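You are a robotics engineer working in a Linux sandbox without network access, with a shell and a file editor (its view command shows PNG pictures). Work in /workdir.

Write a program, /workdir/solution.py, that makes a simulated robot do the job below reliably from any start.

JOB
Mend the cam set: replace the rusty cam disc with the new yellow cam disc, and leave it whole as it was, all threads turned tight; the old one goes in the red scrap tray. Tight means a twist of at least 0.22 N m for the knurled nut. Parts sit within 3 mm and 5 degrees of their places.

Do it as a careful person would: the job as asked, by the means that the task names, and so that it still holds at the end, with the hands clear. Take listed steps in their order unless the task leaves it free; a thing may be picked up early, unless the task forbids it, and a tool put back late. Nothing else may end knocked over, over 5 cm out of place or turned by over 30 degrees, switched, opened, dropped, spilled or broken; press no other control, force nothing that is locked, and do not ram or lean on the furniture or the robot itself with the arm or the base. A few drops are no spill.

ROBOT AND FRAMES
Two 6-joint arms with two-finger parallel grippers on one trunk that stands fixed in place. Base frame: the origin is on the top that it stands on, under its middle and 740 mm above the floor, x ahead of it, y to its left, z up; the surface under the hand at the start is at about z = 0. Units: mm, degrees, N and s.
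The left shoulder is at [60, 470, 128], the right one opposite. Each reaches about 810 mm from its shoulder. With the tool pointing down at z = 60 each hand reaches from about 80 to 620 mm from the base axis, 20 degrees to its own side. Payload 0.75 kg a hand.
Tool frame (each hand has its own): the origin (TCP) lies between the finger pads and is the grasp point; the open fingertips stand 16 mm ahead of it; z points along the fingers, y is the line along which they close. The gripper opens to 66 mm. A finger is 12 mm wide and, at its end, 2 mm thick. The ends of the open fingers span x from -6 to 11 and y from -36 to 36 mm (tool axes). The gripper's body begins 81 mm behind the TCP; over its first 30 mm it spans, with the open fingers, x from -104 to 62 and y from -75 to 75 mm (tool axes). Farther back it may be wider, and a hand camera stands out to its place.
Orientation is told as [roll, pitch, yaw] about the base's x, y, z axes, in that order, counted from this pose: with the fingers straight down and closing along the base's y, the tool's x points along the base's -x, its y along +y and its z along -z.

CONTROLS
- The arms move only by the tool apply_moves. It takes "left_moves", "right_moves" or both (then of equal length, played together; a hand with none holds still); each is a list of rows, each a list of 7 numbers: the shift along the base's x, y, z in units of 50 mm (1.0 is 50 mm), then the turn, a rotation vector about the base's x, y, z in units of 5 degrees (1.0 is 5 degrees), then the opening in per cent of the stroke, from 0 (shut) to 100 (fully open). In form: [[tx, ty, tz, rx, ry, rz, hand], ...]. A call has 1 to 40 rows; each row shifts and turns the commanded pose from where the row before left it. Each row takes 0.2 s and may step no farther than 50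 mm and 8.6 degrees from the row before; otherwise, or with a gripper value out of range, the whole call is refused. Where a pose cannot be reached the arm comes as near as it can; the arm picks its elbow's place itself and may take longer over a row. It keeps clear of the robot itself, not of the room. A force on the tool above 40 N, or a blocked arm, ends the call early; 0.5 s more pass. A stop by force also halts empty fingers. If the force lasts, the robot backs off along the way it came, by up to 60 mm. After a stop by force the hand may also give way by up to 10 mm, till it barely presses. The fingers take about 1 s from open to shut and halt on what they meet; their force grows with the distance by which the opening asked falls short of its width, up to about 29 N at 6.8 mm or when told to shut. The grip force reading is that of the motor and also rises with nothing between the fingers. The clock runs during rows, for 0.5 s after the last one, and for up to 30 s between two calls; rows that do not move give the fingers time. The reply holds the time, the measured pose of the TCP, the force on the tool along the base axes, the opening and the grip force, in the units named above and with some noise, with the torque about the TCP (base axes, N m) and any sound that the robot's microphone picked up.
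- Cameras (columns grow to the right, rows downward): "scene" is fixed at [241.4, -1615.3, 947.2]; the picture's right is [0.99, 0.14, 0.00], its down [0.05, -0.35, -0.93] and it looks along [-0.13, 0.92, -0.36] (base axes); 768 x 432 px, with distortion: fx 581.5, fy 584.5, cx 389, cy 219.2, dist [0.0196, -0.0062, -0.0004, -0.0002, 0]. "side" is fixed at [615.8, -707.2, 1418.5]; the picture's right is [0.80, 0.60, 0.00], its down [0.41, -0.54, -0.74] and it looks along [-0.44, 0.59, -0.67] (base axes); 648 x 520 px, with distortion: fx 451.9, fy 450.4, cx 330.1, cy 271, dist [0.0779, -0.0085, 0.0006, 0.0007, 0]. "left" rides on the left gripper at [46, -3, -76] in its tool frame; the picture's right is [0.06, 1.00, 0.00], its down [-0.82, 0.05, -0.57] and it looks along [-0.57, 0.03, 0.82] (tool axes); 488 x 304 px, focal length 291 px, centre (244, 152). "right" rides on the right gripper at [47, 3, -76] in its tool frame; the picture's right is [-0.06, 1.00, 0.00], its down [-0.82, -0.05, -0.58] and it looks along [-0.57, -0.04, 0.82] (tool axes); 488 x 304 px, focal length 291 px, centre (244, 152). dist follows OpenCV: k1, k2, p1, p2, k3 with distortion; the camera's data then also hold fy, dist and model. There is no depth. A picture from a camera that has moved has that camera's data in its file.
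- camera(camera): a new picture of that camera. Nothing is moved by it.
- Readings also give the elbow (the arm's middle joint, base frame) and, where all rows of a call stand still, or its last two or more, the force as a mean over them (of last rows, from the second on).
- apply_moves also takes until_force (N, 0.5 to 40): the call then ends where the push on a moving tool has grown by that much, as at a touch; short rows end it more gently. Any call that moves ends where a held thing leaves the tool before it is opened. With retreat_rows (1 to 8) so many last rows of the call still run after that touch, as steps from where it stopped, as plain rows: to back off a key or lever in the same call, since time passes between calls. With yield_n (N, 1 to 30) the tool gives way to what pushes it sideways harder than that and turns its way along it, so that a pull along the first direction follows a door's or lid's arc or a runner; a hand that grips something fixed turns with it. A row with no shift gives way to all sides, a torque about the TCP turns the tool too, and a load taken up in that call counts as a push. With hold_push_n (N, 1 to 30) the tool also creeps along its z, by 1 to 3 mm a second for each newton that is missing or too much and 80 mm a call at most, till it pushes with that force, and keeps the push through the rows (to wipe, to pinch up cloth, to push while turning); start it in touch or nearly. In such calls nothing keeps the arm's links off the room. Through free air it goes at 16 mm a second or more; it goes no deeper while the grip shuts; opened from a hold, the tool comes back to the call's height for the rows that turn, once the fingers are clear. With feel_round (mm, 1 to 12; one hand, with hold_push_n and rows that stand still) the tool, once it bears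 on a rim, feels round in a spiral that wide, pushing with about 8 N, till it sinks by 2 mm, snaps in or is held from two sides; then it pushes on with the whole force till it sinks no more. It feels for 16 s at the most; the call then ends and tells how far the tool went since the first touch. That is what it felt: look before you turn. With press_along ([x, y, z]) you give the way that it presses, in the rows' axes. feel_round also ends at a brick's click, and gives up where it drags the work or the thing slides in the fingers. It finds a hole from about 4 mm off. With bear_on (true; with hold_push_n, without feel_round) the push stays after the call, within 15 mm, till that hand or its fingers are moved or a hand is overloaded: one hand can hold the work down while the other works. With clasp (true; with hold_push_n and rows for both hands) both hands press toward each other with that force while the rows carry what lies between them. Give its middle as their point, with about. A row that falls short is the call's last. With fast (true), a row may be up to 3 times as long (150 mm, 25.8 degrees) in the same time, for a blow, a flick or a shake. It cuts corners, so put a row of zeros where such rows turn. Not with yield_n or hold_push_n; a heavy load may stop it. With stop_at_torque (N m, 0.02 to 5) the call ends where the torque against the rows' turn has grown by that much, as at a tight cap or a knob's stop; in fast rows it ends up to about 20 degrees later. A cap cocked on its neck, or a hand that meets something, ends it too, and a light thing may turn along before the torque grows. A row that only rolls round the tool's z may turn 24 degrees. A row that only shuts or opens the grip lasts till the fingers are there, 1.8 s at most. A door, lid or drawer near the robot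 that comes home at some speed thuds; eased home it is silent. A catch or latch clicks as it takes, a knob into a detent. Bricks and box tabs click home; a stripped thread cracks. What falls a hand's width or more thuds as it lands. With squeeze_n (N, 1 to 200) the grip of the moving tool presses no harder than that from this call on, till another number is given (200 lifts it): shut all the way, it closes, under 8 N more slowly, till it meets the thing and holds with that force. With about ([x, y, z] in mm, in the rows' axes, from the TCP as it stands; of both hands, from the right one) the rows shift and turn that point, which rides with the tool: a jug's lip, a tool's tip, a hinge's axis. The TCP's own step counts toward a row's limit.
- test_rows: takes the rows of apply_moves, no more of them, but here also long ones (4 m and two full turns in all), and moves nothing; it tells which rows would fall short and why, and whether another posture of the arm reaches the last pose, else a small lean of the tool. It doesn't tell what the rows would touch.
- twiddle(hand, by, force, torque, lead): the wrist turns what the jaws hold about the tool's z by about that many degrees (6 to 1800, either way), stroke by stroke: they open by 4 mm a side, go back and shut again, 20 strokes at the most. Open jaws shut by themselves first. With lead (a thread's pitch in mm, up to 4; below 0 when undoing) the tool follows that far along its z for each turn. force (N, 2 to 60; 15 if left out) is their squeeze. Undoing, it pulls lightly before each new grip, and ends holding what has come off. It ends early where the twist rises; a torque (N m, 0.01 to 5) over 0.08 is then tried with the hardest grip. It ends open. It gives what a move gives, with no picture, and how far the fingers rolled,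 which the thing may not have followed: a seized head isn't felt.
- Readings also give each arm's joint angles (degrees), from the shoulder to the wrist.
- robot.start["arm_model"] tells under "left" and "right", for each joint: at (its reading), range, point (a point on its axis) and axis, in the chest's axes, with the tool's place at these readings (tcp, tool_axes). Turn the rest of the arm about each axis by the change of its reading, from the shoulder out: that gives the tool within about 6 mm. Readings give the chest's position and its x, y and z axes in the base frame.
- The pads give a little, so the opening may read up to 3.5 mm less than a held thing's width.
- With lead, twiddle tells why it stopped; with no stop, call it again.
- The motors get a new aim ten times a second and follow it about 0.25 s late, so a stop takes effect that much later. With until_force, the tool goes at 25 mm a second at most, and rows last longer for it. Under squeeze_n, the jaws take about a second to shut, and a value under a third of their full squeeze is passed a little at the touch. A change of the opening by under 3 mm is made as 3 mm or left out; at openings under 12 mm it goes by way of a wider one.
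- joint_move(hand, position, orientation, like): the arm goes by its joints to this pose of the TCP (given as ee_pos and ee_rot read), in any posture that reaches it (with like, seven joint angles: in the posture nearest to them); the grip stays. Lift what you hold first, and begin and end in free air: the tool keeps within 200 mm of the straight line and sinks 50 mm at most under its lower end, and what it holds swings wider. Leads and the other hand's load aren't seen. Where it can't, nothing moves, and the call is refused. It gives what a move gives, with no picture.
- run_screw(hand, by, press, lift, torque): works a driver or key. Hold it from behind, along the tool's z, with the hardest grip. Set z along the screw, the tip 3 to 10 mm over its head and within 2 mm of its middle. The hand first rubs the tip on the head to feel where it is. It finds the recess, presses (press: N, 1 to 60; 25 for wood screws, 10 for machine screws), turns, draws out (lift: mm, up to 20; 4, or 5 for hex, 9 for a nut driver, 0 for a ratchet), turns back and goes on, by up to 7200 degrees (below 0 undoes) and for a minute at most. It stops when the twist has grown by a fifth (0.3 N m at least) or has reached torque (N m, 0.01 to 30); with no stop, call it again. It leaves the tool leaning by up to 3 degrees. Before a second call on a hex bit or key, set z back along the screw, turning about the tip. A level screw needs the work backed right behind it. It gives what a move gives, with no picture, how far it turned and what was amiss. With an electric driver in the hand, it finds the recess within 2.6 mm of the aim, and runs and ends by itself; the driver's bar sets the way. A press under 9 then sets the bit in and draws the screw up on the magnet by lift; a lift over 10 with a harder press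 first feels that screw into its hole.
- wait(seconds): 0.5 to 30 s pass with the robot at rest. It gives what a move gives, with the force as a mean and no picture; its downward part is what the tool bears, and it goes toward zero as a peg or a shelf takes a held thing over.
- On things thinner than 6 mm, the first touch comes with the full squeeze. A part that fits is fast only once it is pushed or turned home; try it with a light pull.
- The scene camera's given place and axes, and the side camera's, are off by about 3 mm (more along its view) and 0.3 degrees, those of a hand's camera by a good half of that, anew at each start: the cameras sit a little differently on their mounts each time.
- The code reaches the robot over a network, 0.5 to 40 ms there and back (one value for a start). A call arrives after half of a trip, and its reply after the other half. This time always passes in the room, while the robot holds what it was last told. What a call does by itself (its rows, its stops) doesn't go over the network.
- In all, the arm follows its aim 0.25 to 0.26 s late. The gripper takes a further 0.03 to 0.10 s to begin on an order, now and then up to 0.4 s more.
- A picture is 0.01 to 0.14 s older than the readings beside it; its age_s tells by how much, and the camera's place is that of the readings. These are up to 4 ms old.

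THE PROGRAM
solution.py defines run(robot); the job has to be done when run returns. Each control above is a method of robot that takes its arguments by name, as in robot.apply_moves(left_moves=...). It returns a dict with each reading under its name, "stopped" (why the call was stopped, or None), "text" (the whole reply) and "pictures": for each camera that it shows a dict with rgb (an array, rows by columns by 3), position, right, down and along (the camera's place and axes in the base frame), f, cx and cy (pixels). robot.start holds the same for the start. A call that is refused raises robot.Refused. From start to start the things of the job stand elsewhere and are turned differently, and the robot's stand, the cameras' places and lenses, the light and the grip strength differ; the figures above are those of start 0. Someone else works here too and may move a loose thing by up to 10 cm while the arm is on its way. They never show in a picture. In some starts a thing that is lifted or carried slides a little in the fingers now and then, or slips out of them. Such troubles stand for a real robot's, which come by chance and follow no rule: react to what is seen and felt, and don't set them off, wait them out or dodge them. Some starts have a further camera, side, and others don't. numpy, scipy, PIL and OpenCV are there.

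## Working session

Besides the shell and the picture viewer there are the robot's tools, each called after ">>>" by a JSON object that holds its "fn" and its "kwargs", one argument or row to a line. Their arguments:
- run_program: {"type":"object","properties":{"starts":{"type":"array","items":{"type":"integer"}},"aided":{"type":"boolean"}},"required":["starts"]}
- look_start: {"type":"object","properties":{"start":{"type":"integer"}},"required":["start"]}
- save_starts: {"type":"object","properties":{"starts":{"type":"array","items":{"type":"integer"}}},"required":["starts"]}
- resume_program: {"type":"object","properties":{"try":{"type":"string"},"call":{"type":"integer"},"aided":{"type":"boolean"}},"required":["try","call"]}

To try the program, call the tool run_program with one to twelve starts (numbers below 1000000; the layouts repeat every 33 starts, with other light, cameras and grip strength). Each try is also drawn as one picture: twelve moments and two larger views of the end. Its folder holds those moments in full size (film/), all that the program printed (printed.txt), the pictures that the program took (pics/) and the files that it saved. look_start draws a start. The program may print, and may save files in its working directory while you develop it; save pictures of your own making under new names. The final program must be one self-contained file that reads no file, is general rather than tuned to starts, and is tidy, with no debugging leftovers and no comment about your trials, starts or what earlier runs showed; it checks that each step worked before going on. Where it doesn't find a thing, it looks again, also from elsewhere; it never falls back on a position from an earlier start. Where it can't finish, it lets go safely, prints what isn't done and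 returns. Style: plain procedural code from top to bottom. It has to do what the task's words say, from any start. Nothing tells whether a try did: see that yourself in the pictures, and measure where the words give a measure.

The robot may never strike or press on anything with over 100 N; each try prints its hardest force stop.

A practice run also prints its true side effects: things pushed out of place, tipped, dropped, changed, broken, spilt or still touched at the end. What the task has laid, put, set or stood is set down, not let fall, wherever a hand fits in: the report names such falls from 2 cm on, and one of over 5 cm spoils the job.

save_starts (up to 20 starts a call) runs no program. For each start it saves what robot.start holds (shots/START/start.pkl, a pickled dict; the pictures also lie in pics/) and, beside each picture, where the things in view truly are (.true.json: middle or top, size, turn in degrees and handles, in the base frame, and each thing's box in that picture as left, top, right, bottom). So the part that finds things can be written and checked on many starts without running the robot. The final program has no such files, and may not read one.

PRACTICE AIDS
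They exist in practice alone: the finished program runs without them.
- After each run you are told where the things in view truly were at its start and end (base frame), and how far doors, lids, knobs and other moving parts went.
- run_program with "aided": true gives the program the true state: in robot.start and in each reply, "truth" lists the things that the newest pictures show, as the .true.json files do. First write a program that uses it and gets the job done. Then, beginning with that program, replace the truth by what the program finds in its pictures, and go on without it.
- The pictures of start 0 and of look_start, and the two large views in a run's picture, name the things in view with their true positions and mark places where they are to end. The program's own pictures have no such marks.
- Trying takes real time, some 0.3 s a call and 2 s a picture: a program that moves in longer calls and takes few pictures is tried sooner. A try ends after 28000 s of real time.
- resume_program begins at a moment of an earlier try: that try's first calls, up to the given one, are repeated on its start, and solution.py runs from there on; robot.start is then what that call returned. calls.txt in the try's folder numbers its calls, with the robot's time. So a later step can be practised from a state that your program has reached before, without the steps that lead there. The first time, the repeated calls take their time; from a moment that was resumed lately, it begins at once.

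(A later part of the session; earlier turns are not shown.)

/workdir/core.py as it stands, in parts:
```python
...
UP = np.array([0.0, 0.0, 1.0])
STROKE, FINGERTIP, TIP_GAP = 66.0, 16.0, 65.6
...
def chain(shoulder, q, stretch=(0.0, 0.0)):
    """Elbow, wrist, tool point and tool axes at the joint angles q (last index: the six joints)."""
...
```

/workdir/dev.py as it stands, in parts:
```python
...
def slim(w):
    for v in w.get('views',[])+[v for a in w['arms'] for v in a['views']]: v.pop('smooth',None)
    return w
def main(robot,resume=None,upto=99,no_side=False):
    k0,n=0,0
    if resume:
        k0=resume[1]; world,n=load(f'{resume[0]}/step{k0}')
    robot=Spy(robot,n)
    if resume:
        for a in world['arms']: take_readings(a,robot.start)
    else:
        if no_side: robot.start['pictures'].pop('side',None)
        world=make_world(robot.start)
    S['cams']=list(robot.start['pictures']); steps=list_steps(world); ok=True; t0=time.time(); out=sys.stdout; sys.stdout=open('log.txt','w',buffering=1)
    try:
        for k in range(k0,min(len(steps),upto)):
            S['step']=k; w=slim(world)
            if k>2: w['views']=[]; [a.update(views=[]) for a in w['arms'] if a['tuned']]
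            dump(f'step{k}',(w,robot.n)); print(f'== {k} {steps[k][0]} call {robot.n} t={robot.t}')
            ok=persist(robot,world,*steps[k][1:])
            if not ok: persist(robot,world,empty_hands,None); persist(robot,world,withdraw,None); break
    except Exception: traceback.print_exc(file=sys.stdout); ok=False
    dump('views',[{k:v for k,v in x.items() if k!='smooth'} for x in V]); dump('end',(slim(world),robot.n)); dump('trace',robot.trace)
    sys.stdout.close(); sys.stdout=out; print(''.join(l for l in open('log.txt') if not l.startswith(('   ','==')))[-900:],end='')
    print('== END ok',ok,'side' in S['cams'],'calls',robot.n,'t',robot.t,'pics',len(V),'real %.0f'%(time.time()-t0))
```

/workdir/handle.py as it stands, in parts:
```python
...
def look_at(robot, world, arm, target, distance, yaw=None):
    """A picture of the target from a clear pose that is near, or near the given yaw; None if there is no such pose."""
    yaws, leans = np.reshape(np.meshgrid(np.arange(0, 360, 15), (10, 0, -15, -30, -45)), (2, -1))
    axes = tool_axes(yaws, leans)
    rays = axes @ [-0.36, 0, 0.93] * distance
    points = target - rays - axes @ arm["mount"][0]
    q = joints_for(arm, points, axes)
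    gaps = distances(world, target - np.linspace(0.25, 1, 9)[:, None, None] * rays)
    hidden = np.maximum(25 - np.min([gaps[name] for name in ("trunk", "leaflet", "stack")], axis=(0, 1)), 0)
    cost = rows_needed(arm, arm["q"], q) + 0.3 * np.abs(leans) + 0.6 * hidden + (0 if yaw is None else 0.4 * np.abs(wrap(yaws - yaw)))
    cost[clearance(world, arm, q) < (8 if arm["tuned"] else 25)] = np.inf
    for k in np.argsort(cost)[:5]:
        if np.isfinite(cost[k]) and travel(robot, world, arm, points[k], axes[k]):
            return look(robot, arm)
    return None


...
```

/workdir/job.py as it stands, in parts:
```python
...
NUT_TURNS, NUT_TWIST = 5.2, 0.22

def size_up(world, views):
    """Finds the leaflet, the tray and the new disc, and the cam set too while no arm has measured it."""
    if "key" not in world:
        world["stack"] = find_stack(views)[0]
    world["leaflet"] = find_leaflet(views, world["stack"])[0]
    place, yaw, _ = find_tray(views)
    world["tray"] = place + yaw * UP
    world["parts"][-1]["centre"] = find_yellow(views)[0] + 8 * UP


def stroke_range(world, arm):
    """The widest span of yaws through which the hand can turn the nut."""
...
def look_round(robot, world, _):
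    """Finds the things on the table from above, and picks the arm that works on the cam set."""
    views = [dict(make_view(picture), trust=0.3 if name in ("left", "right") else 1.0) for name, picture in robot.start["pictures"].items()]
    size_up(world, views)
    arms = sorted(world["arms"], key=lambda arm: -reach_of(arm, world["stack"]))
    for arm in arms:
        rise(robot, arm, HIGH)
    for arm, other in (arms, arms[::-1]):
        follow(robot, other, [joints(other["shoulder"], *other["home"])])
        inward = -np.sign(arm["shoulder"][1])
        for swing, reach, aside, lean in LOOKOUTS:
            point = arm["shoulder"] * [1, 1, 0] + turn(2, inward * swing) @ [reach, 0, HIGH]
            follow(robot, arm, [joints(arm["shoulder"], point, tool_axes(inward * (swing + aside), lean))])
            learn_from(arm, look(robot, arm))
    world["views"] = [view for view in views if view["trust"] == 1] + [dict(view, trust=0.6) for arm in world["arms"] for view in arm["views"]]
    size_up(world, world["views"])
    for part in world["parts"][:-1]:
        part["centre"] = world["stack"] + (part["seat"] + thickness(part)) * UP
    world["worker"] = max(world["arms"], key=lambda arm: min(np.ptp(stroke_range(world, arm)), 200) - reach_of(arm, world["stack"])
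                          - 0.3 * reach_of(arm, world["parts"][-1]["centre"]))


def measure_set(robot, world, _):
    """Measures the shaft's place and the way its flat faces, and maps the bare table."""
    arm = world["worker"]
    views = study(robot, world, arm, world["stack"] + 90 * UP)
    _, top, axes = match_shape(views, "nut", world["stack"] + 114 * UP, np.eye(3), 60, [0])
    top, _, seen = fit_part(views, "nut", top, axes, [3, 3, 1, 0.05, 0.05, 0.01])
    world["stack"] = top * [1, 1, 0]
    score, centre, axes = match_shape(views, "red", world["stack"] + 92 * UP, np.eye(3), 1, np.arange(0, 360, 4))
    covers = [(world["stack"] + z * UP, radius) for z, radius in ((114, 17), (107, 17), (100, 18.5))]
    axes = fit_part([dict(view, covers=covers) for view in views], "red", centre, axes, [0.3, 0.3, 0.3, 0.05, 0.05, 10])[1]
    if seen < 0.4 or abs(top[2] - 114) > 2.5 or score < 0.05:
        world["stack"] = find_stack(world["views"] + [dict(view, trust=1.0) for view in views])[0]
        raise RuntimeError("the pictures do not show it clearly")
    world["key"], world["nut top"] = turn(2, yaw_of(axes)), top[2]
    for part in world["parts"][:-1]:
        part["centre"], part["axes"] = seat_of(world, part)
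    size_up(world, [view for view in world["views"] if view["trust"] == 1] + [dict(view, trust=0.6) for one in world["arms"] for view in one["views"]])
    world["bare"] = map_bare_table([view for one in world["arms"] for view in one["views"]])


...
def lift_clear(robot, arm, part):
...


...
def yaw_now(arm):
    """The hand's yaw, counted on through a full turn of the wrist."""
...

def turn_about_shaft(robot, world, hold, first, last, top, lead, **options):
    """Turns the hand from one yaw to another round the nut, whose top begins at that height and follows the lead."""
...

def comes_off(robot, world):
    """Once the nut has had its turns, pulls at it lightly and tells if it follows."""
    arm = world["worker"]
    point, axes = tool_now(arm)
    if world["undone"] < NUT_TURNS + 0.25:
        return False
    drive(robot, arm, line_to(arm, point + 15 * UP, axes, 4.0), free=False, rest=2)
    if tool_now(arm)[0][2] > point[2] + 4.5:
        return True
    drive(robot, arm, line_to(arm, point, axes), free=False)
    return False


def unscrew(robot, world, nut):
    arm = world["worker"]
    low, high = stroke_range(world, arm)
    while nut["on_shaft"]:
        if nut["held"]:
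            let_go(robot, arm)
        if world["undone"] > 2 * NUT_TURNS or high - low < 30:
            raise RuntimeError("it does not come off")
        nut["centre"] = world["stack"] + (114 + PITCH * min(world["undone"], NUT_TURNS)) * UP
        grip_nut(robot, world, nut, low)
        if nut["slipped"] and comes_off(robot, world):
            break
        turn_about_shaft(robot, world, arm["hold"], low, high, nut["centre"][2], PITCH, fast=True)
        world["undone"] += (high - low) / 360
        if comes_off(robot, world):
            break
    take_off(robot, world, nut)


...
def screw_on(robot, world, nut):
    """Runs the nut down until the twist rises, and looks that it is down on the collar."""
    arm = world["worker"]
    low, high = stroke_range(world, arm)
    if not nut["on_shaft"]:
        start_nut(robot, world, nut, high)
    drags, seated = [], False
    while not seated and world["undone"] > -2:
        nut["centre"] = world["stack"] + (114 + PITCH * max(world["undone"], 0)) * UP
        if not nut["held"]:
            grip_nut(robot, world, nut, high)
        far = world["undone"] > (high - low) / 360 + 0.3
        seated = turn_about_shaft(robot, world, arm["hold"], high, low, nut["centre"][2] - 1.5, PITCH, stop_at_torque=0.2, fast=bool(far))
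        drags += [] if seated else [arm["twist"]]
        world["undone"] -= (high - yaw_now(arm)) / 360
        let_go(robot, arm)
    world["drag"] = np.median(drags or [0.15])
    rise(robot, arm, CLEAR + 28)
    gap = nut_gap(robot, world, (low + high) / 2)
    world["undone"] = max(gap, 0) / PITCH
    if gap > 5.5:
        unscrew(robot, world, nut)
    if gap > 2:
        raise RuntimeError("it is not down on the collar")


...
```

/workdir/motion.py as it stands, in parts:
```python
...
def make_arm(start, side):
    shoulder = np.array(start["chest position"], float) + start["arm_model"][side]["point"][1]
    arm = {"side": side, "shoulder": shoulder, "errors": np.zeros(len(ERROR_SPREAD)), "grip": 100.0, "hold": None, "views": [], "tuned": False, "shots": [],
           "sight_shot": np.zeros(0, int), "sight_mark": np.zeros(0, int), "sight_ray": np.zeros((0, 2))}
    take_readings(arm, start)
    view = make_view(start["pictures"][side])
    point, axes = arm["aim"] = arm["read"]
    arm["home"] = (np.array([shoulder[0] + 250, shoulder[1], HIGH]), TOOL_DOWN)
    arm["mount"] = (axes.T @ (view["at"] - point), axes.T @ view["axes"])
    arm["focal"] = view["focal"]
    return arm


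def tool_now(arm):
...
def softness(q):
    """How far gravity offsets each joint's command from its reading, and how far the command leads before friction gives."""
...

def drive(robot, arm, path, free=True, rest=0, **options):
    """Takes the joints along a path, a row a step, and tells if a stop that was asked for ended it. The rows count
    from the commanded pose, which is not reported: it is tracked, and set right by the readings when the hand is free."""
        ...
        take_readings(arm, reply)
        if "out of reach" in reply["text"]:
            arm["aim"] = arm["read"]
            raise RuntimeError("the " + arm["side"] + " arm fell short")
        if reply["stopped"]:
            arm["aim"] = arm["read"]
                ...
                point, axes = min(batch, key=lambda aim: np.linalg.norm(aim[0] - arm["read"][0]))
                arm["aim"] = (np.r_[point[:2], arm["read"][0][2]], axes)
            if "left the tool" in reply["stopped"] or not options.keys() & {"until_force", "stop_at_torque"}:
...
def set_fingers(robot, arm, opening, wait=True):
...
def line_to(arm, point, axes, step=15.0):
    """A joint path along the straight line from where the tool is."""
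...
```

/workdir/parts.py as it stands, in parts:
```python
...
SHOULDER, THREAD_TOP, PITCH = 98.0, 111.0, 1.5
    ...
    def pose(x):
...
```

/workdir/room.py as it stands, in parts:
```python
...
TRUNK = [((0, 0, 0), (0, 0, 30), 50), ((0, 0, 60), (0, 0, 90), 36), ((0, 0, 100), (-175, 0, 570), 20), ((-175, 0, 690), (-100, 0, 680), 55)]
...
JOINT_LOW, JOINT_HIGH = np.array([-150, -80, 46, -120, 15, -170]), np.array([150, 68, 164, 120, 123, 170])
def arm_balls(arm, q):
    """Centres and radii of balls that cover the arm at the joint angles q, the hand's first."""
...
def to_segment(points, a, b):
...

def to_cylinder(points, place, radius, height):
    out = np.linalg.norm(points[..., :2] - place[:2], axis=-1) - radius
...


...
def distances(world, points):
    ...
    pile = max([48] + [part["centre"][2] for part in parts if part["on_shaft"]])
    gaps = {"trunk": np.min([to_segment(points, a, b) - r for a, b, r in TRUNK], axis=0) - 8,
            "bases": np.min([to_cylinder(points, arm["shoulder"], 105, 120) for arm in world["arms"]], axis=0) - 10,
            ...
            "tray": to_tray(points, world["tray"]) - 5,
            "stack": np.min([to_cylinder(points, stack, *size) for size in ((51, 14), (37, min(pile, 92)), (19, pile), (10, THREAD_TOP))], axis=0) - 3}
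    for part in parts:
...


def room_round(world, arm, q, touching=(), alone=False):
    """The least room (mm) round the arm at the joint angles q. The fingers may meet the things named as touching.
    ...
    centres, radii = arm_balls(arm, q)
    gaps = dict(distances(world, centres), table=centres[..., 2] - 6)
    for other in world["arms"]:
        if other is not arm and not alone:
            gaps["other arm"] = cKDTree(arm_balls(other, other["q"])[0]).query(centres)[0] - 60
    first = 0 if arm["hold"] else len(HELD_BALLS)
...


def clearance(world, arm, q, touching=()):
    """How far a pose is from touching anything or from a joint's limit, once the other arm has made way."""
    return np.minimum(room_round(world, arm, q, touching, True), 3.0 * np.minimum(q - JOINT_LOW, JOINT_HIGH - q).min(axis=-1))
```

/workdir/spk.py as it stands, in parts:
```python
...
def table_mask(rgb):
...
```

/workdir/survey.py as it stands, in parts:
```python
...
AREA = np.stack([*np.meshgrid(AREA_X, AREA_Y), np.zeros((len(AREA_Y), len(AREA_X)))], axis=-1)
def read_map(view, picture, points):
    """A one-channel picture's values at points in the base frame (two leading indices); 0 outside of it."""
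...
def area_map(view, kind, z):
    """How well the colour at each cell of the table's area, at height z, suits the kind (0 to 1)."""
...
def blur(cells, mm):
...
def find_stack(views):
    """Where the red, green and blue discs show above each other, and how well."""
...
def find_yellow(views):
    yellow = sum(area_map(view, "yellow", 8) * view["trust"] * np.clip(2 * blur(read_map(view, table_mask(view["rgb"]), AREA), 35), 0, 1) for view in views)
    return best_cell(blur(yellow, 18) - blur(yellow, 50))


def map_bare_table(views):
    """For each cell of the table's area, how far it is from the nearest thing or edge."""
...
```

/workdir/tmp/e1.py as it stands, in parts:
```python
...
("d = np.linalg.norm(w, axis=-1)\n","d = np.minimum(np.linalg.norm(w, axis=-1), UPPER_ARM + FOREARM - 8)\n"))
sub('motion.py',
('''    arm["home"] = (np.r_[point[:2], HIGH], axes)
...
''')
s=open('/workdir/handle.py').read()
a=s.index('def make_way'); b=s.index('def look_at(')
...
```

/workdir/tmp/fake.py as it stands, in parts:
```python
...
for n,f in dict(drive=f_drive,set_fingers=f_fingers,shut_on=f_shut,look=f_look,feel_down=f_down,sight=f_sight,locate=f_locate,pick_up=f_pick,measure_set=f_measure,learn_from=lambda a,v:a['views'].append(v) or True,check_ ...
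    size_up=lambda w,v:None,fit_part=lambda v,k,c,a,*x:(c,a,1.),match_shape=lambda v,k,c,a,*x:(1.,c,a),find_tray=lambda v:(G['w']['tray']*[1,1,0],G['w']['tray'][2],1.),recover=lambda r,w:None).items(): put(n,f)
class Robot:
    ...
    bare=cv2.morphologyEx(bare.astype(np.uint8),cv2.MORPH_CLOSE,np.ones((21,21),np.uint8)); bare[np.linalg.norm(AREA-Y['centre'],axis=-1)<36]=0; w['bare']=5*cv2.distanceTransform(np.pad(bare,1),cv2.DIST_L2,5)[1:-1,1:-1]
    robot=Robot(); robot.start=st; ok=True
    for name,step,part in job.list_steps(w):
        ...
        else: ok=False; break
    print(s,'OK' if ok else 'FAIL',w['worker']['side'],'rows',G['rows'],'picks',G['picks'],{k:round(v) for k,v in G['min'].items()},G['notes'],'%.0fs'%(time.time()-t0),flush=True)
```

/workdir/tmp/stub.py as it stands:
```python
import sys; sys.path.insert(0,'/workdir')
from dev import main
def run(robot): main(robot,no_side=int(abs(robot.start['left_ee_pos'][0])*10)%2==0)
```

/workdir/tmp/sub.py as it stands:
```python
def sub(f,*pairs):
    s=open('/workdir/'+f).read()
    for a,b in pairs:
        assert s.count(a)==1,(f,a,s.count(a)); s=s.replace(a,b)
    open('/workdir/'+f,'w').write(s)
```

View /workdir/tmp/o.png

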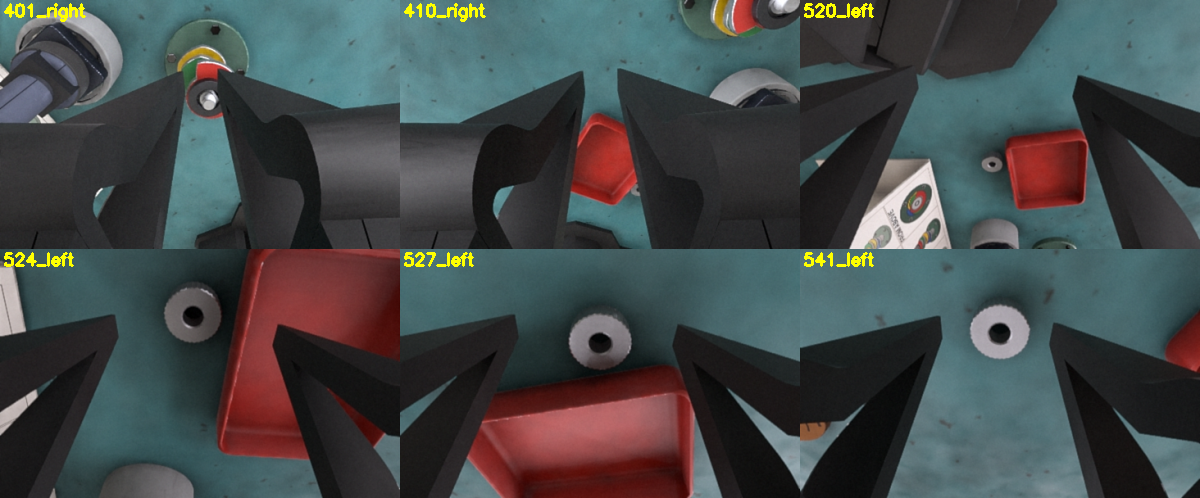

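```bash
cd /workdir && python - <<'E'
import sys; sys.path.insert(0,'tmp')
from sub import sub
sub('room.py',
('''def to_cylinder(''','''def to_trunk(points):
    return np.min([to_segment(points, a, b) - r for a, b, r in TRUNK], axis=0)


def to_cylinder('''),
('''{"trunk": np.min([to_segment(points, a, b) - r for a, b, r in TRUNK], axis=0) - 8,''','''{"trunk": to_trunk(points) - 8,'''),
('''table=centres[..., 2] - 6)
''','''table=centres[..., 2] - 6)
    # The robot's own guard against meeting its trunk goes by the motors' readings, not by the true pose.
    gaps["guard"] = to_trunk(arm_balls(dict(arm, errors=0 * arm["errors"]), q)[0]) - 12
'''),
('''    """How far a pose is from touching anything or from a joint's limit, once the other arm has made way."""
    return np.minimum(room_round(world, arm, q, touching, True), 3.0 * np.minimum(q - JOINT_LOW, JOINT_HIGH - q).min(axis=-1))
''','''    """How far a pose is from touching anything once the other arm has made way, from a joint's limit, and from where the arm fell short."""
    leeway = [np.minimum(q - JOINT_LOW, JOINT_HIGH - q).min(axis=-1)]
    leeway += [(np.abs(q - barred) - [4, 4, 4, 10, 10, 15]).max(axis=-1) for barred in arm["barred"]]
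    return np.minimum(room_round(world, arm, q, touching, True), 3.0 * np.min(leeway, axis=0))
'''),
('''            "stack": np.min([to_cylinder(points, stack, *size) for size in ((51, 14), (37, min(pile, 92)), (19, pile), (10, THREAD_TOP))], axis=0) - 3}''',
'''            "stack": np.min([to_cylinder(points, stack, *tier) for tier in tiers], axis=0) - 3}'''),
('''    gaps = {"trunk"''','''    tiers = [(51, 14), (37, min(pile, 92)), (19, pile), (10, THREAD_TOP)]
    gaps = {"trunk"'''))
sub('motion.py',
('''"grip": 100.0, "hold": None, "views": [], "tuned": False, "shots": [],
           "sight_shot"''','''"grip": 100.0, "hold": None, "barred": [], "tuned": False,
           "views": [], "shots": [], "sight_shot"'''),
('''        if "out of reach" in reply["text"]:
            arm["aim"] = arm["read"]
            raise''','''        if "out of reach" in reply["text"]:
            arm["aim"] = halted_aim(arm)
            arm["barred"].append(arm["q"])
            raise'''),
('''            arm["aim"] = arm["read"]
            if "row's line"''','''            arm["aim"] = halted_aim(arm)
            if "row's line"'''),
('''np.r_[point[:2], arm["read"][0][2]]''','''np.r_[point[:2], arm["aim"][0][2]]'''),
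('''def drive(''','''def halted_aim(arm):
    """The commanded pose after a stop: the one that just holds the arm where it is."""
    return chain(arm["shoulder"], arm["q"] + 0.85 * softness(arm["q"])[0])[2:]


def drive('''))
sub('handle.py',
('''    for k in np.argsort(cost)[:5]:
''','''    if not arm["hold"]:
        set_fingers(robot, arm, STROKE, wait=False)
    for k in np.argsort(cost)[:5]:
'''))
sub('survey.py',
('''    yellow = sum(area_map(view, "yellow", 8) * view["trust"] * np.clip(2 * blur(read_map(view, table_mask(view["rgb"]), AREA), 35), 0, 1) for view in views)
''','''    yellow = 0
    for view in views:
        table = np.clip(2 * blur(read_map(view, table_mask(view["rgb"]), AREA), 35), 0, 1)
        yellow = yellow + view["trust"] * area_map(view, "yellow", 8) * table
'''))
sub('job.py',
('''def comes_off(robot, world):
    """Once the nut has had its turns, pulls at it lightly and tells if it follows."""
    arm = world["worker"]
    point, axes = tool_now(arm)
    if world["undone"] < NUT_TURNS + 0.25:
        return False
    drive(robot, arm, line_to(arm, point + 15 * UP, axes, 4.0), free=False, rest=2)
''','''def comes_off(robot, arm):
    """Pulls lightly at the nut and tells if it follows."""
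    point, axes = tool_now(arm)
    drive(robot, arm, line_to(arm, point + 13 * UP, axes, 4.0), free=False, rest=2)
'''),
('''        if nut["slipped"] and comes_off(robot, world):''','''        if nut["slipped"] and world["undone"] > NUT_TURNS and comes_off(robot, arm):'''),
('''        if comes_off(robot, world):''','''        if world["undone"] > NUT_TURNS - 0.4 and comes_off(robot, arm):'''),
('''        world["undone"] -= (high - yaw_now(arm)) / 360
''','''        if world["undone"] >= NUT_TURNS and comes_off(robot, arm):
            lift_clear(robot, arm, nut)
            raise RuntimeError("it has not caught the thread")
        world["undone"] -= (high - yaw_now(arm)) / 360
'''),
('''    size_up(world, [view for view in world["views"] if view["trust"] == 1] + [dict(view, trust=0.6) for one in world["arms"] for view in one["views"]])
    world["bare"] = map_bare_table([view for one in world["arms"] for view in one["views"]])
''','''    size_up(world, world["fixed views"] + hand_views(world))
    world["bare"] = map_bare_table(hand_views(world))
'''),
('''    world["views"] = [view for view in views if view["trust"] == 1] + [dict(view, trust=0.6) for arm in world["arms"] for view in arm["views"]]
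    size_up(world, world["views"])
''','''    world["fixed views"] = [view for view in views if view["trust"] == 1]
    size_up(world, world["fixed views"] + hand_views(world))
'''),
('''find_stack(world["views"] + [dict(view, trust=1.0) for view in views])[0]''','''find_stack(world["fixed views"] + hand_views(world))[0]'''),
('''def size_up(''','''def hand_views(world):
    return [dict(view, trust=0.6) for arm in world["arms"] for view in arm["views"]]


def size_up('''))
E
sed -i "s/w.get('views',\[\])/w.get('fixed views',[])/; s/w\['views'\]=\[\]/w['fixed views']=[]/" dev.py
grep -h "turn_about_shaft" runs/0{25,28,30}_start*/log.txt | awk '{print $2,$8}' | grep -E "^-?[0-9]+->" | python3 -c "
import sys,collections
c=collections.Counter()
for l in sys.stdin:
    a,u=l.split(); x,y=map(float,a.split('->'))
    if y>x+20: c[(round(y-x),u)]+=1
print(sorted(c.items()))"; sed -n '/^def unscrew/,/^def nut_gap/p' job.py
```

```text
[((300, 'undone=0.00'), 27), ((300, 'undone=0.83'), 27), ((300, 'undone=1.67'), 27), ((300, 'undone=2.50'), 27), ((300, 'undone=3.33'), 27), ((300, 'undone=4.17'), 27), ((300, 'undone=5.00'), 27), ((300, 'undone=5.83'), 1), ((300, 'undone=6.67'), 1)]
def unscrew(robot, world, nut):
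    arm = world["worker"]
    low, high = stroke_range(world, arm)
    while nut["on_shaft"]:
        if nut["held"]:
            let_go(robot, arm)
        if world["undone"] > 2 * NUT_TURNS or high - low < 30:
            raise RuntimeError("it does not come off")
        nut["centre"] = world["stack"] + (114 + PITCH * min(world["undone"], NUT_TURNS)) * UP
        grip_nut(robot, world, nut, low)
        if nut["slipped"] and world["undone"] > NUT_TURNS and comes_off(robot, arm):
            break
        turn_about_shaft(robot, world, arm["hold"], low, high, nut["centre"][2], PITCH, fast=True)
        world["undone"] += (high - low) / 360
        if world["undone"] > NUT_TURNS - 0.4 and comes_off(robot, arm):
            break
    take_off(robot, world, nut)


def start_nut(robot, world, nut, yaw):
    """Sets the nut on the end of the thread."""
    arm = world["worker"]
    fetch(robot, world, arm, nut)
    arm["hold"]["axes"] = TOOL_DOWN
    aim_at_shaft(robot, world, nut, turn(2, yaw))
    nut["centre"] = world["stack"] + (114 + PITCH * NUT_TURNS) * UP
    point, axes = tool_for(arm["hold"], nut["centre"], turn(2, yaw))
    settle(robot, arm, point + 9 * UP, axes, 0.7)
    if abs(lower_onto(robot, arm, point)) > 3:
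        raise RuntimeError("it does not sit on the thread")
    nut.update(on_shaft=True, slipped=False)
    world["undone"] = NUT_TURNS


def screw_on(robot, world, nut):
    """Runs the nut down until the twist rises, and looks that it is down on the collar."""
    arm = world["worker"]
    low, high = stroke_range(world, arm)
    if not nut["on_shaft"]:
        start_nut(robot, world, nut, high)
    drags, seated = [], False
    while not seated and world["undone"] > -2:
        nut["centre"] = world["stack"] + (114 + PITCH * max(world["undone"], 0)) * UP
        if not nut["held"]:
            grip_nut(robot, world, nut, high)
        far = world["undone"] > (high - low) / 360 + 0.3
        seated = turn_about_shaft(robot, world, arm["hold"], high, low, nut["centre"][2] - 1.5, PITCH, stop_at_torque=0.2, fast=bool(far))
        drags += [] if seated else [arm["twist"]]
        if world["undone"] >= NUT_TURNS and comes_off(robot, arm):
            lift_clear(robot, arm, nut)
            raise RuntimeError("it has not caught the thread")
        world["undone"] -= (high - yaw_now(arm)) / 360
        let_go(robot, arm)
    world["drag"] = np.median(drags or [0.15])
    rise(robot, arm, CLEAR + 28)
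    gap = nut_gap(robot, world, (low + high) / 2)
    world["undone"] = max(gap, 0) / PITCH
    if gap > 5.5:
        unscrew(robot, world, nut)
    if gap > 2:
        raise RuntimeError("it is not down on the collar")


def nut_gap(robot, world, yaw):
```

```bash
cd /workdir && python - <<'E'
import sys; sys.path.insert(0,'tmp')
from sub import sub
sub('job.py',
('''def unscrew(robot, world, nut):
''','''def unscrew(robot, world, nut):
    """Undoes the nut in strokes, so that it is never let go on the very end of its thread, and sets it aside."""
'''),
('''        turn_about_shaft(robot, world, arm["hold"], low, high, nut["centre"][2], PITCH, fast=True)
        world["undone"] += (high - low) / 360
        if world["undone"] > NUT_TURNS - 0.4 and''','''        safe = 360 * (NUT_TURNS - 0.3 - world["undone"])
        stroke = min(high - low, safe) if safe > 20 else high - low
        turn_about_shaft(robot, world, arm["hold"], low, low + stroke, nut["centre"][2], PITCH, fast=True)
        world["undone"] += stroke / 360
        if world["undone"] > NUT_TURNS - 0.25 and'''))
sub('tmp/fake.py',("    robot=Robot();","    import os\n    if os.environ.get('ERR'):\n        for a in w['arms']: a['errors'][:6]=np.random.default_rng(s+7).normal(0,[.2,.7,.7,2.8,2.8,2.8])\n    robot=Robot();"),
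("'rows',G['rows']","np.ptp(stroke_range(w,w['worker'])),'rows',G['rows']"),
("recover=lambda r,w:None)","recover=lambda r,w:None,comes_off=lambda r,a:G['step'].startswith('unscrew'))"))
E
nproc; export OMP_NUM_THREADS=1 OPENBLAS_NUM_THREADS=1; (seq 0 98 | ERR=1 timeout 570 xargs -P $(nproc) -n 3 python tmp/fake.py 0) > tmp/fake.out 2>&1; sort -n tmp/fake.out | cut -c1-200 | awk '$2!="OK" || $4<300 || /!!/' ; grep -c OK tmp/fake.out
```

```text
2
16 OK right 205.0 rows 1160 picks 15 {'leaflet': 93, 'trunk': 19, 'arm': 314, 'elbow': 58} ['relay rusty by left'] 6s
82 OK right 205.0 rows 1145 picks 15 {'leaflet': 93, 'trunk': 19, 'arm': 298, 'elbow': 64} ['relay rusty by left'] 6s
94
```

```bash
cd /workdir && wc -l tmp/fake.out; grep -v OK tmp/fake.out | head; cp tmp/stub.py solution.py
```

```text
94 tmp/fake.out
```

>>> {"fn": "run_program", "kwargs": {
  "starts": [186,197,193,177,194,181,191,190,168,173,179,187]
}}

```text
start 186: the program ran to its end; ended at 636 s after 447 calls; force stops 0; side effects: none; picture: runs/033_start186/film.png
truly, at the start (base frame, mm): blue cam disc middle [131.0, -13.0, 34.0], turned 43.0 degrees; yellow cam disc middle [52.0, -100.0, 4.0], turned -110.0 degrees; green cam disc middle [138.0, -13.0, 70.0], turned 43.0 degrees; red cam disc middle [143.0, -14.0, 88.0], turned 43.0 degrees; thrust collar middle [138.0, -13.0, 96.0], turned 43.0 degrees; knurled nut middle [138.0, -13.0, 107.0], turned 43.0 degrees; rusty cam disc middle [143.0, -9.0, 52.0], turned 43.0 degrees; scrap top [328.0, 179.0, 4.0], turned 43.0 degrees; red scrap tray middle [328.0, 179.0, 15.0], turned 43.0 degrees
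truly, at the end (base frame, mm): blue cam disc middle [131.0, -13.0, 34.0], turned 43.0 degrees; yellow cam disc middle [143.0, -9.0, 52.0], turned 42.0 degrees; green cam disc middle [138.0, -13.0, 70.0], turned 42.0 degrees; red cam disc middle [143.0, -14.0, 88.0], turned 41.0 degrees; thrust collar middle [138.0, -13.0, 96.0], turned 42.0 degrees; knurled nut middle [138.0, -13.0, 107.0], turned 12.0 degrees; rusty cam disc middle [327.0, 180.0, 8.0], turned 117.0 degrees; scrap top [328.0, 179.0, 4.0], turned 43.0 degrees; red scrap tray middle [328.0, 179.0, 15.0], turned 43.0 degrees
knurled nut: it has not caught the thread
while backing off: stopped in row 2 (right hand): the held thing left the tool; the commanded pose is now the measured one
knurled nut: it sits badly in the hand
== END ok True True calls 447 t 635.7 pics 57 real 1195

start 197: the program ran to its end; ended at 580 s after 421 calls; force stops 0; side effects: none; picture: runs/033_start197/film.png
truly, at the start (base frame, mm): blue cam disc middle [115.0, -102.0, 34.0], turned 88.0 degrees; cam spacer middle [121.0, -97.0, 43.0], turned 88.0 degrees; yellow cam disc middle [0.0, -233.0, 4.0], turned 105.0 degrees; green cam disc middle [121.0, -97.0, 70.0], turned 88.0 degrees; cam spacer middle [121.0, -97.0, 79.0], turned 88.0 degrees; red cam disc middle [125.0, -94.0, 88.0], turned 88.0 degrees; thrust collar middle [121.0, -97.0, 96.0], turned 88.0 degrees; knurled nut middle [121.0, -97.0, 107.0], turned 88.0 degrees; rusty cam disc middle [121.0, -90.0, 52.0], turned 88.0 degrees; scrap top [120.0, 173.0, 4.0], turned 88.0 degrees
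truly, at the end (base frame, mm): blue cam disc middle [115.0, -102.0, 34.0], turned 88.0 degrees; cam spacer middle [121.0, -97.0, 43.0], turned 88.0 degrees; yellow cam disc middle [121.0, -91.0, 52.0], turned 89.0 degrees; green cam disc middle [121.0, -97.0, 70.0], turned 89.0 degrees; cam spacer middle [121.0, -97.0, 79.0], turned 87.0 degrees; red cam disc middle [125.0, -94.0, 88.0], turned 89.0 degrees; thrust collar middle [121.0, -97.0, 96.0], turned 86.0 degrees; knurled nut middle [121.0, -97.0, 107.0], turned -118.0 degrees; rusty cam disc middle [117.0, 167.0, 8.0], turned 174.0 degrees; scrap top [120.0, 173.0, 4.0], turned 88.0 degrees
== END ok True True calls 421 t 580.1 pics 49 real 1067

start 193: the program ran to its end; ended at 605 s after 439 calls; force stops 0; side effects: none; picture: runs/033_start193/film.png
truly, at the start (base frame, mm): blue cam disc middle [336.0, -58.0, 34.0], turned 136.0 degrees; yellow cam disc middle [397.0, -146.0, 4.0], turned 28.0 degrees; green cam disc middle [336.0, -50.0, 70.0], turned 136.0 degrees; red cam disc middle [336.0, -45.0, 88.0], turned 136.0 degrees; thrust collar middle [336.0, -50.0, 96.0], turned 136.0 degrees; knurled nut middle [336.0, -50.0, 107.0], turned 136.0 degrees; rusty cam disc middle [331.0, -45.0, 52.0], turned 136.0 degrees; scrap top [133.0, 129.0, 4.0], turned 136.0 degrees; leaflet middle [245.0, -337.0, 133.0], turned 151.0 degrees; red scrap tray middle [133.0, 129.0, 15.0], turned 136.0 degrees
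truly, at the end (base frame, mm): blue cam disc middle [336.0, -58.0, 34.0], turned 136.0 degrees; yellow cam disc middle [331.0, -46.0, 52.0], turned 138.0 degrees; green cam disc middle [335.0, -50.0, 70.0], turned 137.0 degrees; red cam disc middle [336.0, -45.0, 88.0], turned 137.0 degrees; thrust collar middle [336.0, -50.0, 96.0], turned 138.0 degrees; knurled nut middle [336.0, -50.0, 107.0], turned 23.0 degrees; rusty cam disc middle [138.0, 125.0, 8.0], turned 47.0 degrees; scrap top [133.0, 129.0, 4.0], turned 136.0 degrees; leaflet middle [245.0, -337.0, 133.0], turned 151.0 degrees
== END ok True False calls 439 t 604.7 pics 49 real 1206

start 177: the simulator could not run this start; take another

start 194: the simulator could not run this start; take another

start 181: the program ran to its end; ended at 643 s after 491 calls; force stops 0; side effects: none; picture: runs/033_start181/film.png
truly, at the start (base frame, mm): blue cam disc middle [84.0, -76.0, 34.0], turned 85.0 degrees; cam spacer middle [90.0, -71.0, 43.0], turned 85.0 degrees; yellow cam disc middle [166.0, -253.0, 4.0], turned -1.0 degrees; green cam disc middle [90.0, -71.0, 70.0], turned 85.0 degrees; red cam disc middle [94.0, -68.0, 88.0], turned 85.0 degrees; thrust collar middle [90.0, -71.0, 96.0], turned 85.0 degrees; knurled nut middle [90.0, -71.0, 107.0], turned 85.0 degrees; rusty cam disc middle [91.0, -64.0, 52.0], turned 85.0 degrees; scrap top [103.0, 199.0, 4.0], turned 85.0 degrees
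truly, at the end (base frame, mm): blue cam disc middle [84.0, -76.0, 34.0], turned 85.0 degrees; yellow cam disc middle [91.0, -65.0, 52.0], turned 86.0 degrees; green cam disc middle [90.0, -71.0, 70.0], turned 85.0 degrees; red cam disc middle [94.0, -69.0, 88.0], turned 84.0 degrees; thrust collar middle [90.0, -71.0, 96.0], turned 85.0 degrees; knurled nut middle [90.0, -71.0, 107.0], turned -118.0 degrees; rusty cam disc middle [96.0, 193.0, 8.0], turned 179.0 degrees; scrap top [103.0, 199.0, 4.0], turned 85.0 degrees
== END ok True True calls 491 t 642.9 pics 49 real 1149

start 191: the program ran to its end; ended at 665 s after 492 calls; force stops 0; side effects: none; picture: runs/033_start191/film.png
truly, at the start (base frame, mm): blue cam disc middle [347.0, -117.0, 34.0], turned 137.0 degrees; yellow cam disc middle [459.0, -50.0, 4.0], turned -115.0 degrees; green cam disc middle [347.0, -109.0, 70.0], turned 137.0 degrees; red cam disc middle [348.0, -104.0, 88.0], turned 137.0 degrees; thrust collar middle [347.0, -109.0, 96.0], turned 137.0 degrees; knurled nut middle [347.0, -109.0, 107.0], turned 137.0 degrees; rusty cam disc middle [342.0, -105.0, 52.0], turned 137.0 degrees; scrap top [142.0, 67.0, 4.0], turned 137.0 degrees; leaflet middle [217.0, -281.0, 133.0], turned 145.0 degrees; red scrap tray middle [142.0, 67.0, 15.0], turned 137.0 degrees
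truly, at the end (base frame, mm): blue cam disc middle [347.0, -117.0, 34.0], turned 137.0 degrees; yellow cam disc middle [343.0, -105.0, 52.0], turned 135.0 degrees; green cam disc middle [347.0, -109.0, 70.0], turned 139.0 degrees; red cam disc middle [348.0, -104.0, 88.0], turned 136.0 degrees; thrust collar middle [347.0, -109.0, 96.0], turned 141.0 degrees; knurled nut middle [347.0, -109.0, 107.0], turned 47.0 degrees; rusty cam disc middle [147.0, 63.0, 8.0], turned 37.0 degrees; scrap top [142.0, 67.0, 4.0], turned 137.0 degrees; leaflet middle [217.0, -281.0, 133.0], turned 145.0 degrees
lower spacer: stopped in row 6 (right hand): the held thing left the tool; the commanded pose is now the measured one
thrust collar: stopped in row 3 (right hand): the held thing left the tool; the commanded pose is now the measured one
== END ok True True calls 492 t 664.9 pics 57 real 1232

start 190: the program ran to its end; ended at 631 s after 441 calls; force stops 0; side effects: none; picture: runs/033_start190/film.png
truly, at the start (base frame, mm): blue cam disc middle [338.0, 84.0, 34.0], turned 46.0 degrees; yellow cam disc middle [322.0, -38.0, 4.0], turned -76.0 degrees; green cam disc middle [346.0, 84.0, 70.0], turned 46.0 degrees; red cam disc middle [351.0, 83.0, 88.0], turned 46.0 degrees; thrust collar middle [346.0, 84.0, 96.0], turned 46.0 degrees; knurled nut middle [346.0, 84.0, 107.0], turned 46.0 degrees; rusty cam disc middle [350.0, 89.0, 52.0], turned 46.0 degrees; scrap top [528.0, 284.0, 4.0], turned 46.0 degrees; leaflet middle [179.0, 228.0, 133.0], turned 40.0 degrees; red scrap tray middle [528.0, 284.0, 15.0], turned 46.0 degrees
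truly, at the end (base frame, mm): blue cam disc middle [338.0, 84.0, 34.0], turned 46.0 degrees; yellow cam disc middle [350.0, 89.0, 52.0], turned 47.0 degrees; green cam disc middle [346.0, 84.0, 70.0], turned 46.0 degrees; red cam disc middle [350.0, 83.0, 88.0], turned 46.0 degrees; knurled nut middle [346.0, 84.0, 107.0], turned -63.0 degrees; rusty cam disc middle [541.0, 285.0, 8.0], turned -41.0 degrees; scrap top [528.0, 284.0, 4.0], turned 46.0 degrees; leaflet middle [179.0, 228.0, 133.0], turned 40.0 degrees; red scrap tray middle [528.0, 284.0, 15.0], turned 46.0 degrees
lower spacer: stopped in row 5 (left hand): the held thing left the tool; the commanded pose is now the measured one
== END ok True False calls 441 t 631.2 pics 46 real 1190

start 168: the program ran to its end; ended at 557 s after 417 calls; force stops 0; side effects: none; picture: runs/033_start168/film.png
truly, at the start (base frame, mm): blue cam disc middle [94.0, -122.0, 34.0], turned 91.0 degrees; yellow cam disc middle [93.0, -221.0, 4.0], turned -172.0 degrees; green cam disc middle [99.0, -117.0, 70.0], turned 91.0 degrees; red cam disc middle [103.0, -114.0, 88.0], turned 91.0 degrees; thrust collar middle [99.0, -117.0, 96.0], turned 91.0 degrees; knurled nut middle [99.0, -117.0, 107.0], turned 91.0 degrees; rusty cam disc middle [99.0, -110.0, 52.0], turned 91.0 degrees; scrap top [86.0, 153.0, 4.0], turned 91.0 degrees
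truly, at the end (base frame, mm): blue cam disc middle [94.0, -122.0, 34.0], turned 91.0 degrees; yellow cam disc middle [99.0, -110.0, 52.0], turned 93.0 degrees; green cam disc middle [99.0, -117.0, 70.0], turned 91.0 degrees; red cam disc middle [103.0, -114.0, 88.0], turned 91.0 degrees; thrust collar middle [100.0, -117.0, 96.0], turned 91.0 degrees; knurled nut middle [99.0, -117.0, 107.0], turned -128.0 degrees; rusty cam disc middle [77.0, 150.0, 8.0], turned 179.0 degrees; scrap top [86.0, 153.0, 4.0], turned 91.0 degrees
knurled nut: it has not caught the thread
while backing off: stopped in row 2 (right hand): the held thing left the tool; the commanded pose is now the measured one
knurled nut: it sits badly in the hand
== END ok True False calls 417 t 556.6 pics 51 real 1036

start 173: the program ran to its end; ended at 536 s after 391 calls; force stops 0; side effects: none; picture: runs/033_start173/film.png
truly, at the start (base frame, mm): blue cam disc middle [192.0, -157.0, 34.0], turned -45.0 degrees; yellow cam disc middle [265.0, -26.0, 4.0], turned -166.0 degrees; green cam disc middle [191.0, -165.0, 70.0], turned -45.0 degrees; red cam disc middle [191.0, -170.0, 88.0], turned -45.0 degrees; thrust collar middle [191.0, -165.0, 96.0], turned -46.0 degrees; knurled nut middle [191.0, -165.0, 107.0], turned -45.0 degrees; rusty cam disc middle [196.0, -170.0, 52.0], turned -45.0 degrees; scrap top [388.0, -351.0, 4.0], turned -45.0 degrees; red scrap tray middle [388.0, -351.0, 15.0], turned -45.0 degrees; leaflet middle [499.0, -7.0, 133.0], turned -45.0 degrees
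truly, at the end (base frame, mm): blue cam disc middle [192.0, -157.0, 34.0], turned -46.0 degrees; yellow cam disc middle [196.0, -170.0, 52.0], turned -44.0 degrees; green cam disc middle [191.0, -165.0, 70.0], turned -45.0 degrees; red cam disc middle [190.0, -170.0, 88.0], turned -46.0 degrees; thrust collar middle [191.0, -166.0, 96.0], turned -47.0 degrees; knurled nut middle [191.0, -165.0, 107.0], turned -123.0 degrees; rusty cam disc middle [373.0, -355.0, 8.0], turned -147.0 degrees; scrap top [387.0, -350.0, 4.0], turned -45.0 degrees; red scrap tray middle [387.0, -350.0, 15.0], turned -45.0 degrees
== END ok True False calls 391 t 535.5 pics 43 real 1039

start 179: the program ran to its end; ended at 612 s after 470 calls; force stops 0; side effects: none; picture: runs/033_start179/film.png
truly, at the start (base frame, mm): blue cam disc middle [103.0, -40.0, 34.0], turned 93.0 degrees; cam spacer middle [108.0, -34.0, 43.0], turned 93.0 degrees; yellow cam disc middle [14.0, -116.0, 4.0], turned -154.0 degrees; green cam disc middle [108.0, -34.0, 70.0], turned 93.0 degrees; cam spacer middle [108.0, -34.0, 79.0], turned 93.0 degrees; red cam disc middle [112.0, -31.0, 88.0], turned 93.0 degrees; thrust collar middle [108.0, -34.0, 96.0], turned 93.0 degrees; knurled nut middle [108.0, -34.0, 107.0], turned 93.0 degrees; rusty cam disc middle [107.0, -28.0, 52.0], turned 93.0 degrees; scrap top [83.0, 235.0, 4.0], turned 93.0 degrees; red scrap tray middle [83.0, 235.0, 15.0], turned 93.0 degrees
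truly, at the end (base frame, mm): blue cam disc middle [103.0, -40.0, 34.0], turned 93.0 degrees; cam spacer middle [108.0, -34.0, 43.0], turned 93.0 degrees; green cam disc middle [108.0, -34.0, 70.0], turned 93.0 degrees; cam spacer middle [108.0, -34.0, 79.0], turned 101.0 degrees; red cam disc middle [112.0, -32.0, 88.0], turned 92.0 degrees; thrust collar middle [107.0, -35.0, 96.0], turned 92.0 degrees; knurled nut middle [108.0, -34.0, 107.0], turned -100.0 degrees; rusty cam disc middle [86.0, 229.0, 8.0], turned 4.0 degrees; scrap top [83.0, 235.0, 4.0], turned 93.0 degrees; red scrap tray middle [83.0, 235.0, 15.0], turned 93.0 degrees
== END ok True False calls 470 t 612.5 pics 51 real 1138

start 187: the program ran to its end; ended at 361 s after 276 calls; force stops 0; side effects: none; picture: runs/033_start187/film.png
truly, at the start (base frame, mm): blue cam disc middle [125.0, -75.0, 34.0], turned 85.0 degrees; green cam disc middle [131.0, -71.0, 70.0], turned 85.0 degrees; red cam disc middle [135.0, -68.0, 88.0], turned 85.0 degrees; thrust collar middle [131.0, -71.0, 96.0], turned 85.0 degrees; knurled nut middle [131.0, -71.0, 107.0], turned 85.0 degrees; rusty cam disc middle [131.0, -64.0, 52.0], turned 85.0 degrees; scrap top [146.0, 199.0, 4.0], turned 85.0 degrees; red scrap tray middle [146.0, 199.0, 15.0], turned 85.0 degrees
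truly, at the end (base frame, mm): blue cam disc middle [125.0, -75.0, 34.0], turned 85.0 degrees; yellow cam disc middle [131.0, -64.0, 52.0], turned 85.0 degrees; green cam disc middle [386.0, -182.0, 4.0], turned 118.0 degrees; cam spacer middle [247.0, -33.0, 5.0], turned 32.0 degrees; red cam disc middle [242.0, -195.0, 4.0], turned 62.0 degrees; thrust collar middle [26.0, -171.0, 4.0], turned 61.0 degrees; knurled nut middle [263.0, -108.0, 7.0], turned -47.0 degrees; rusty cam disc middle [337.0, -223.0, 4.0], turned 136.0 degrees; scrap top [146.0, 199.0, 4.0], turned 85.0 degrees; red scrap tray middle [146.0, 199.0, 15.0], turned 85.0 degrees
green cam disc: no hand can get at it
green cam disc: no hand can get at it
green cam disc: no hand can get at it
green cam disc: no hand can get at it
green cam disc: no hand can get at it
green cam disc: no hand can get at it
green cam disc: no hand can get at it
== END ok False False calls 276 t 361.1 pics 41 real 641
```

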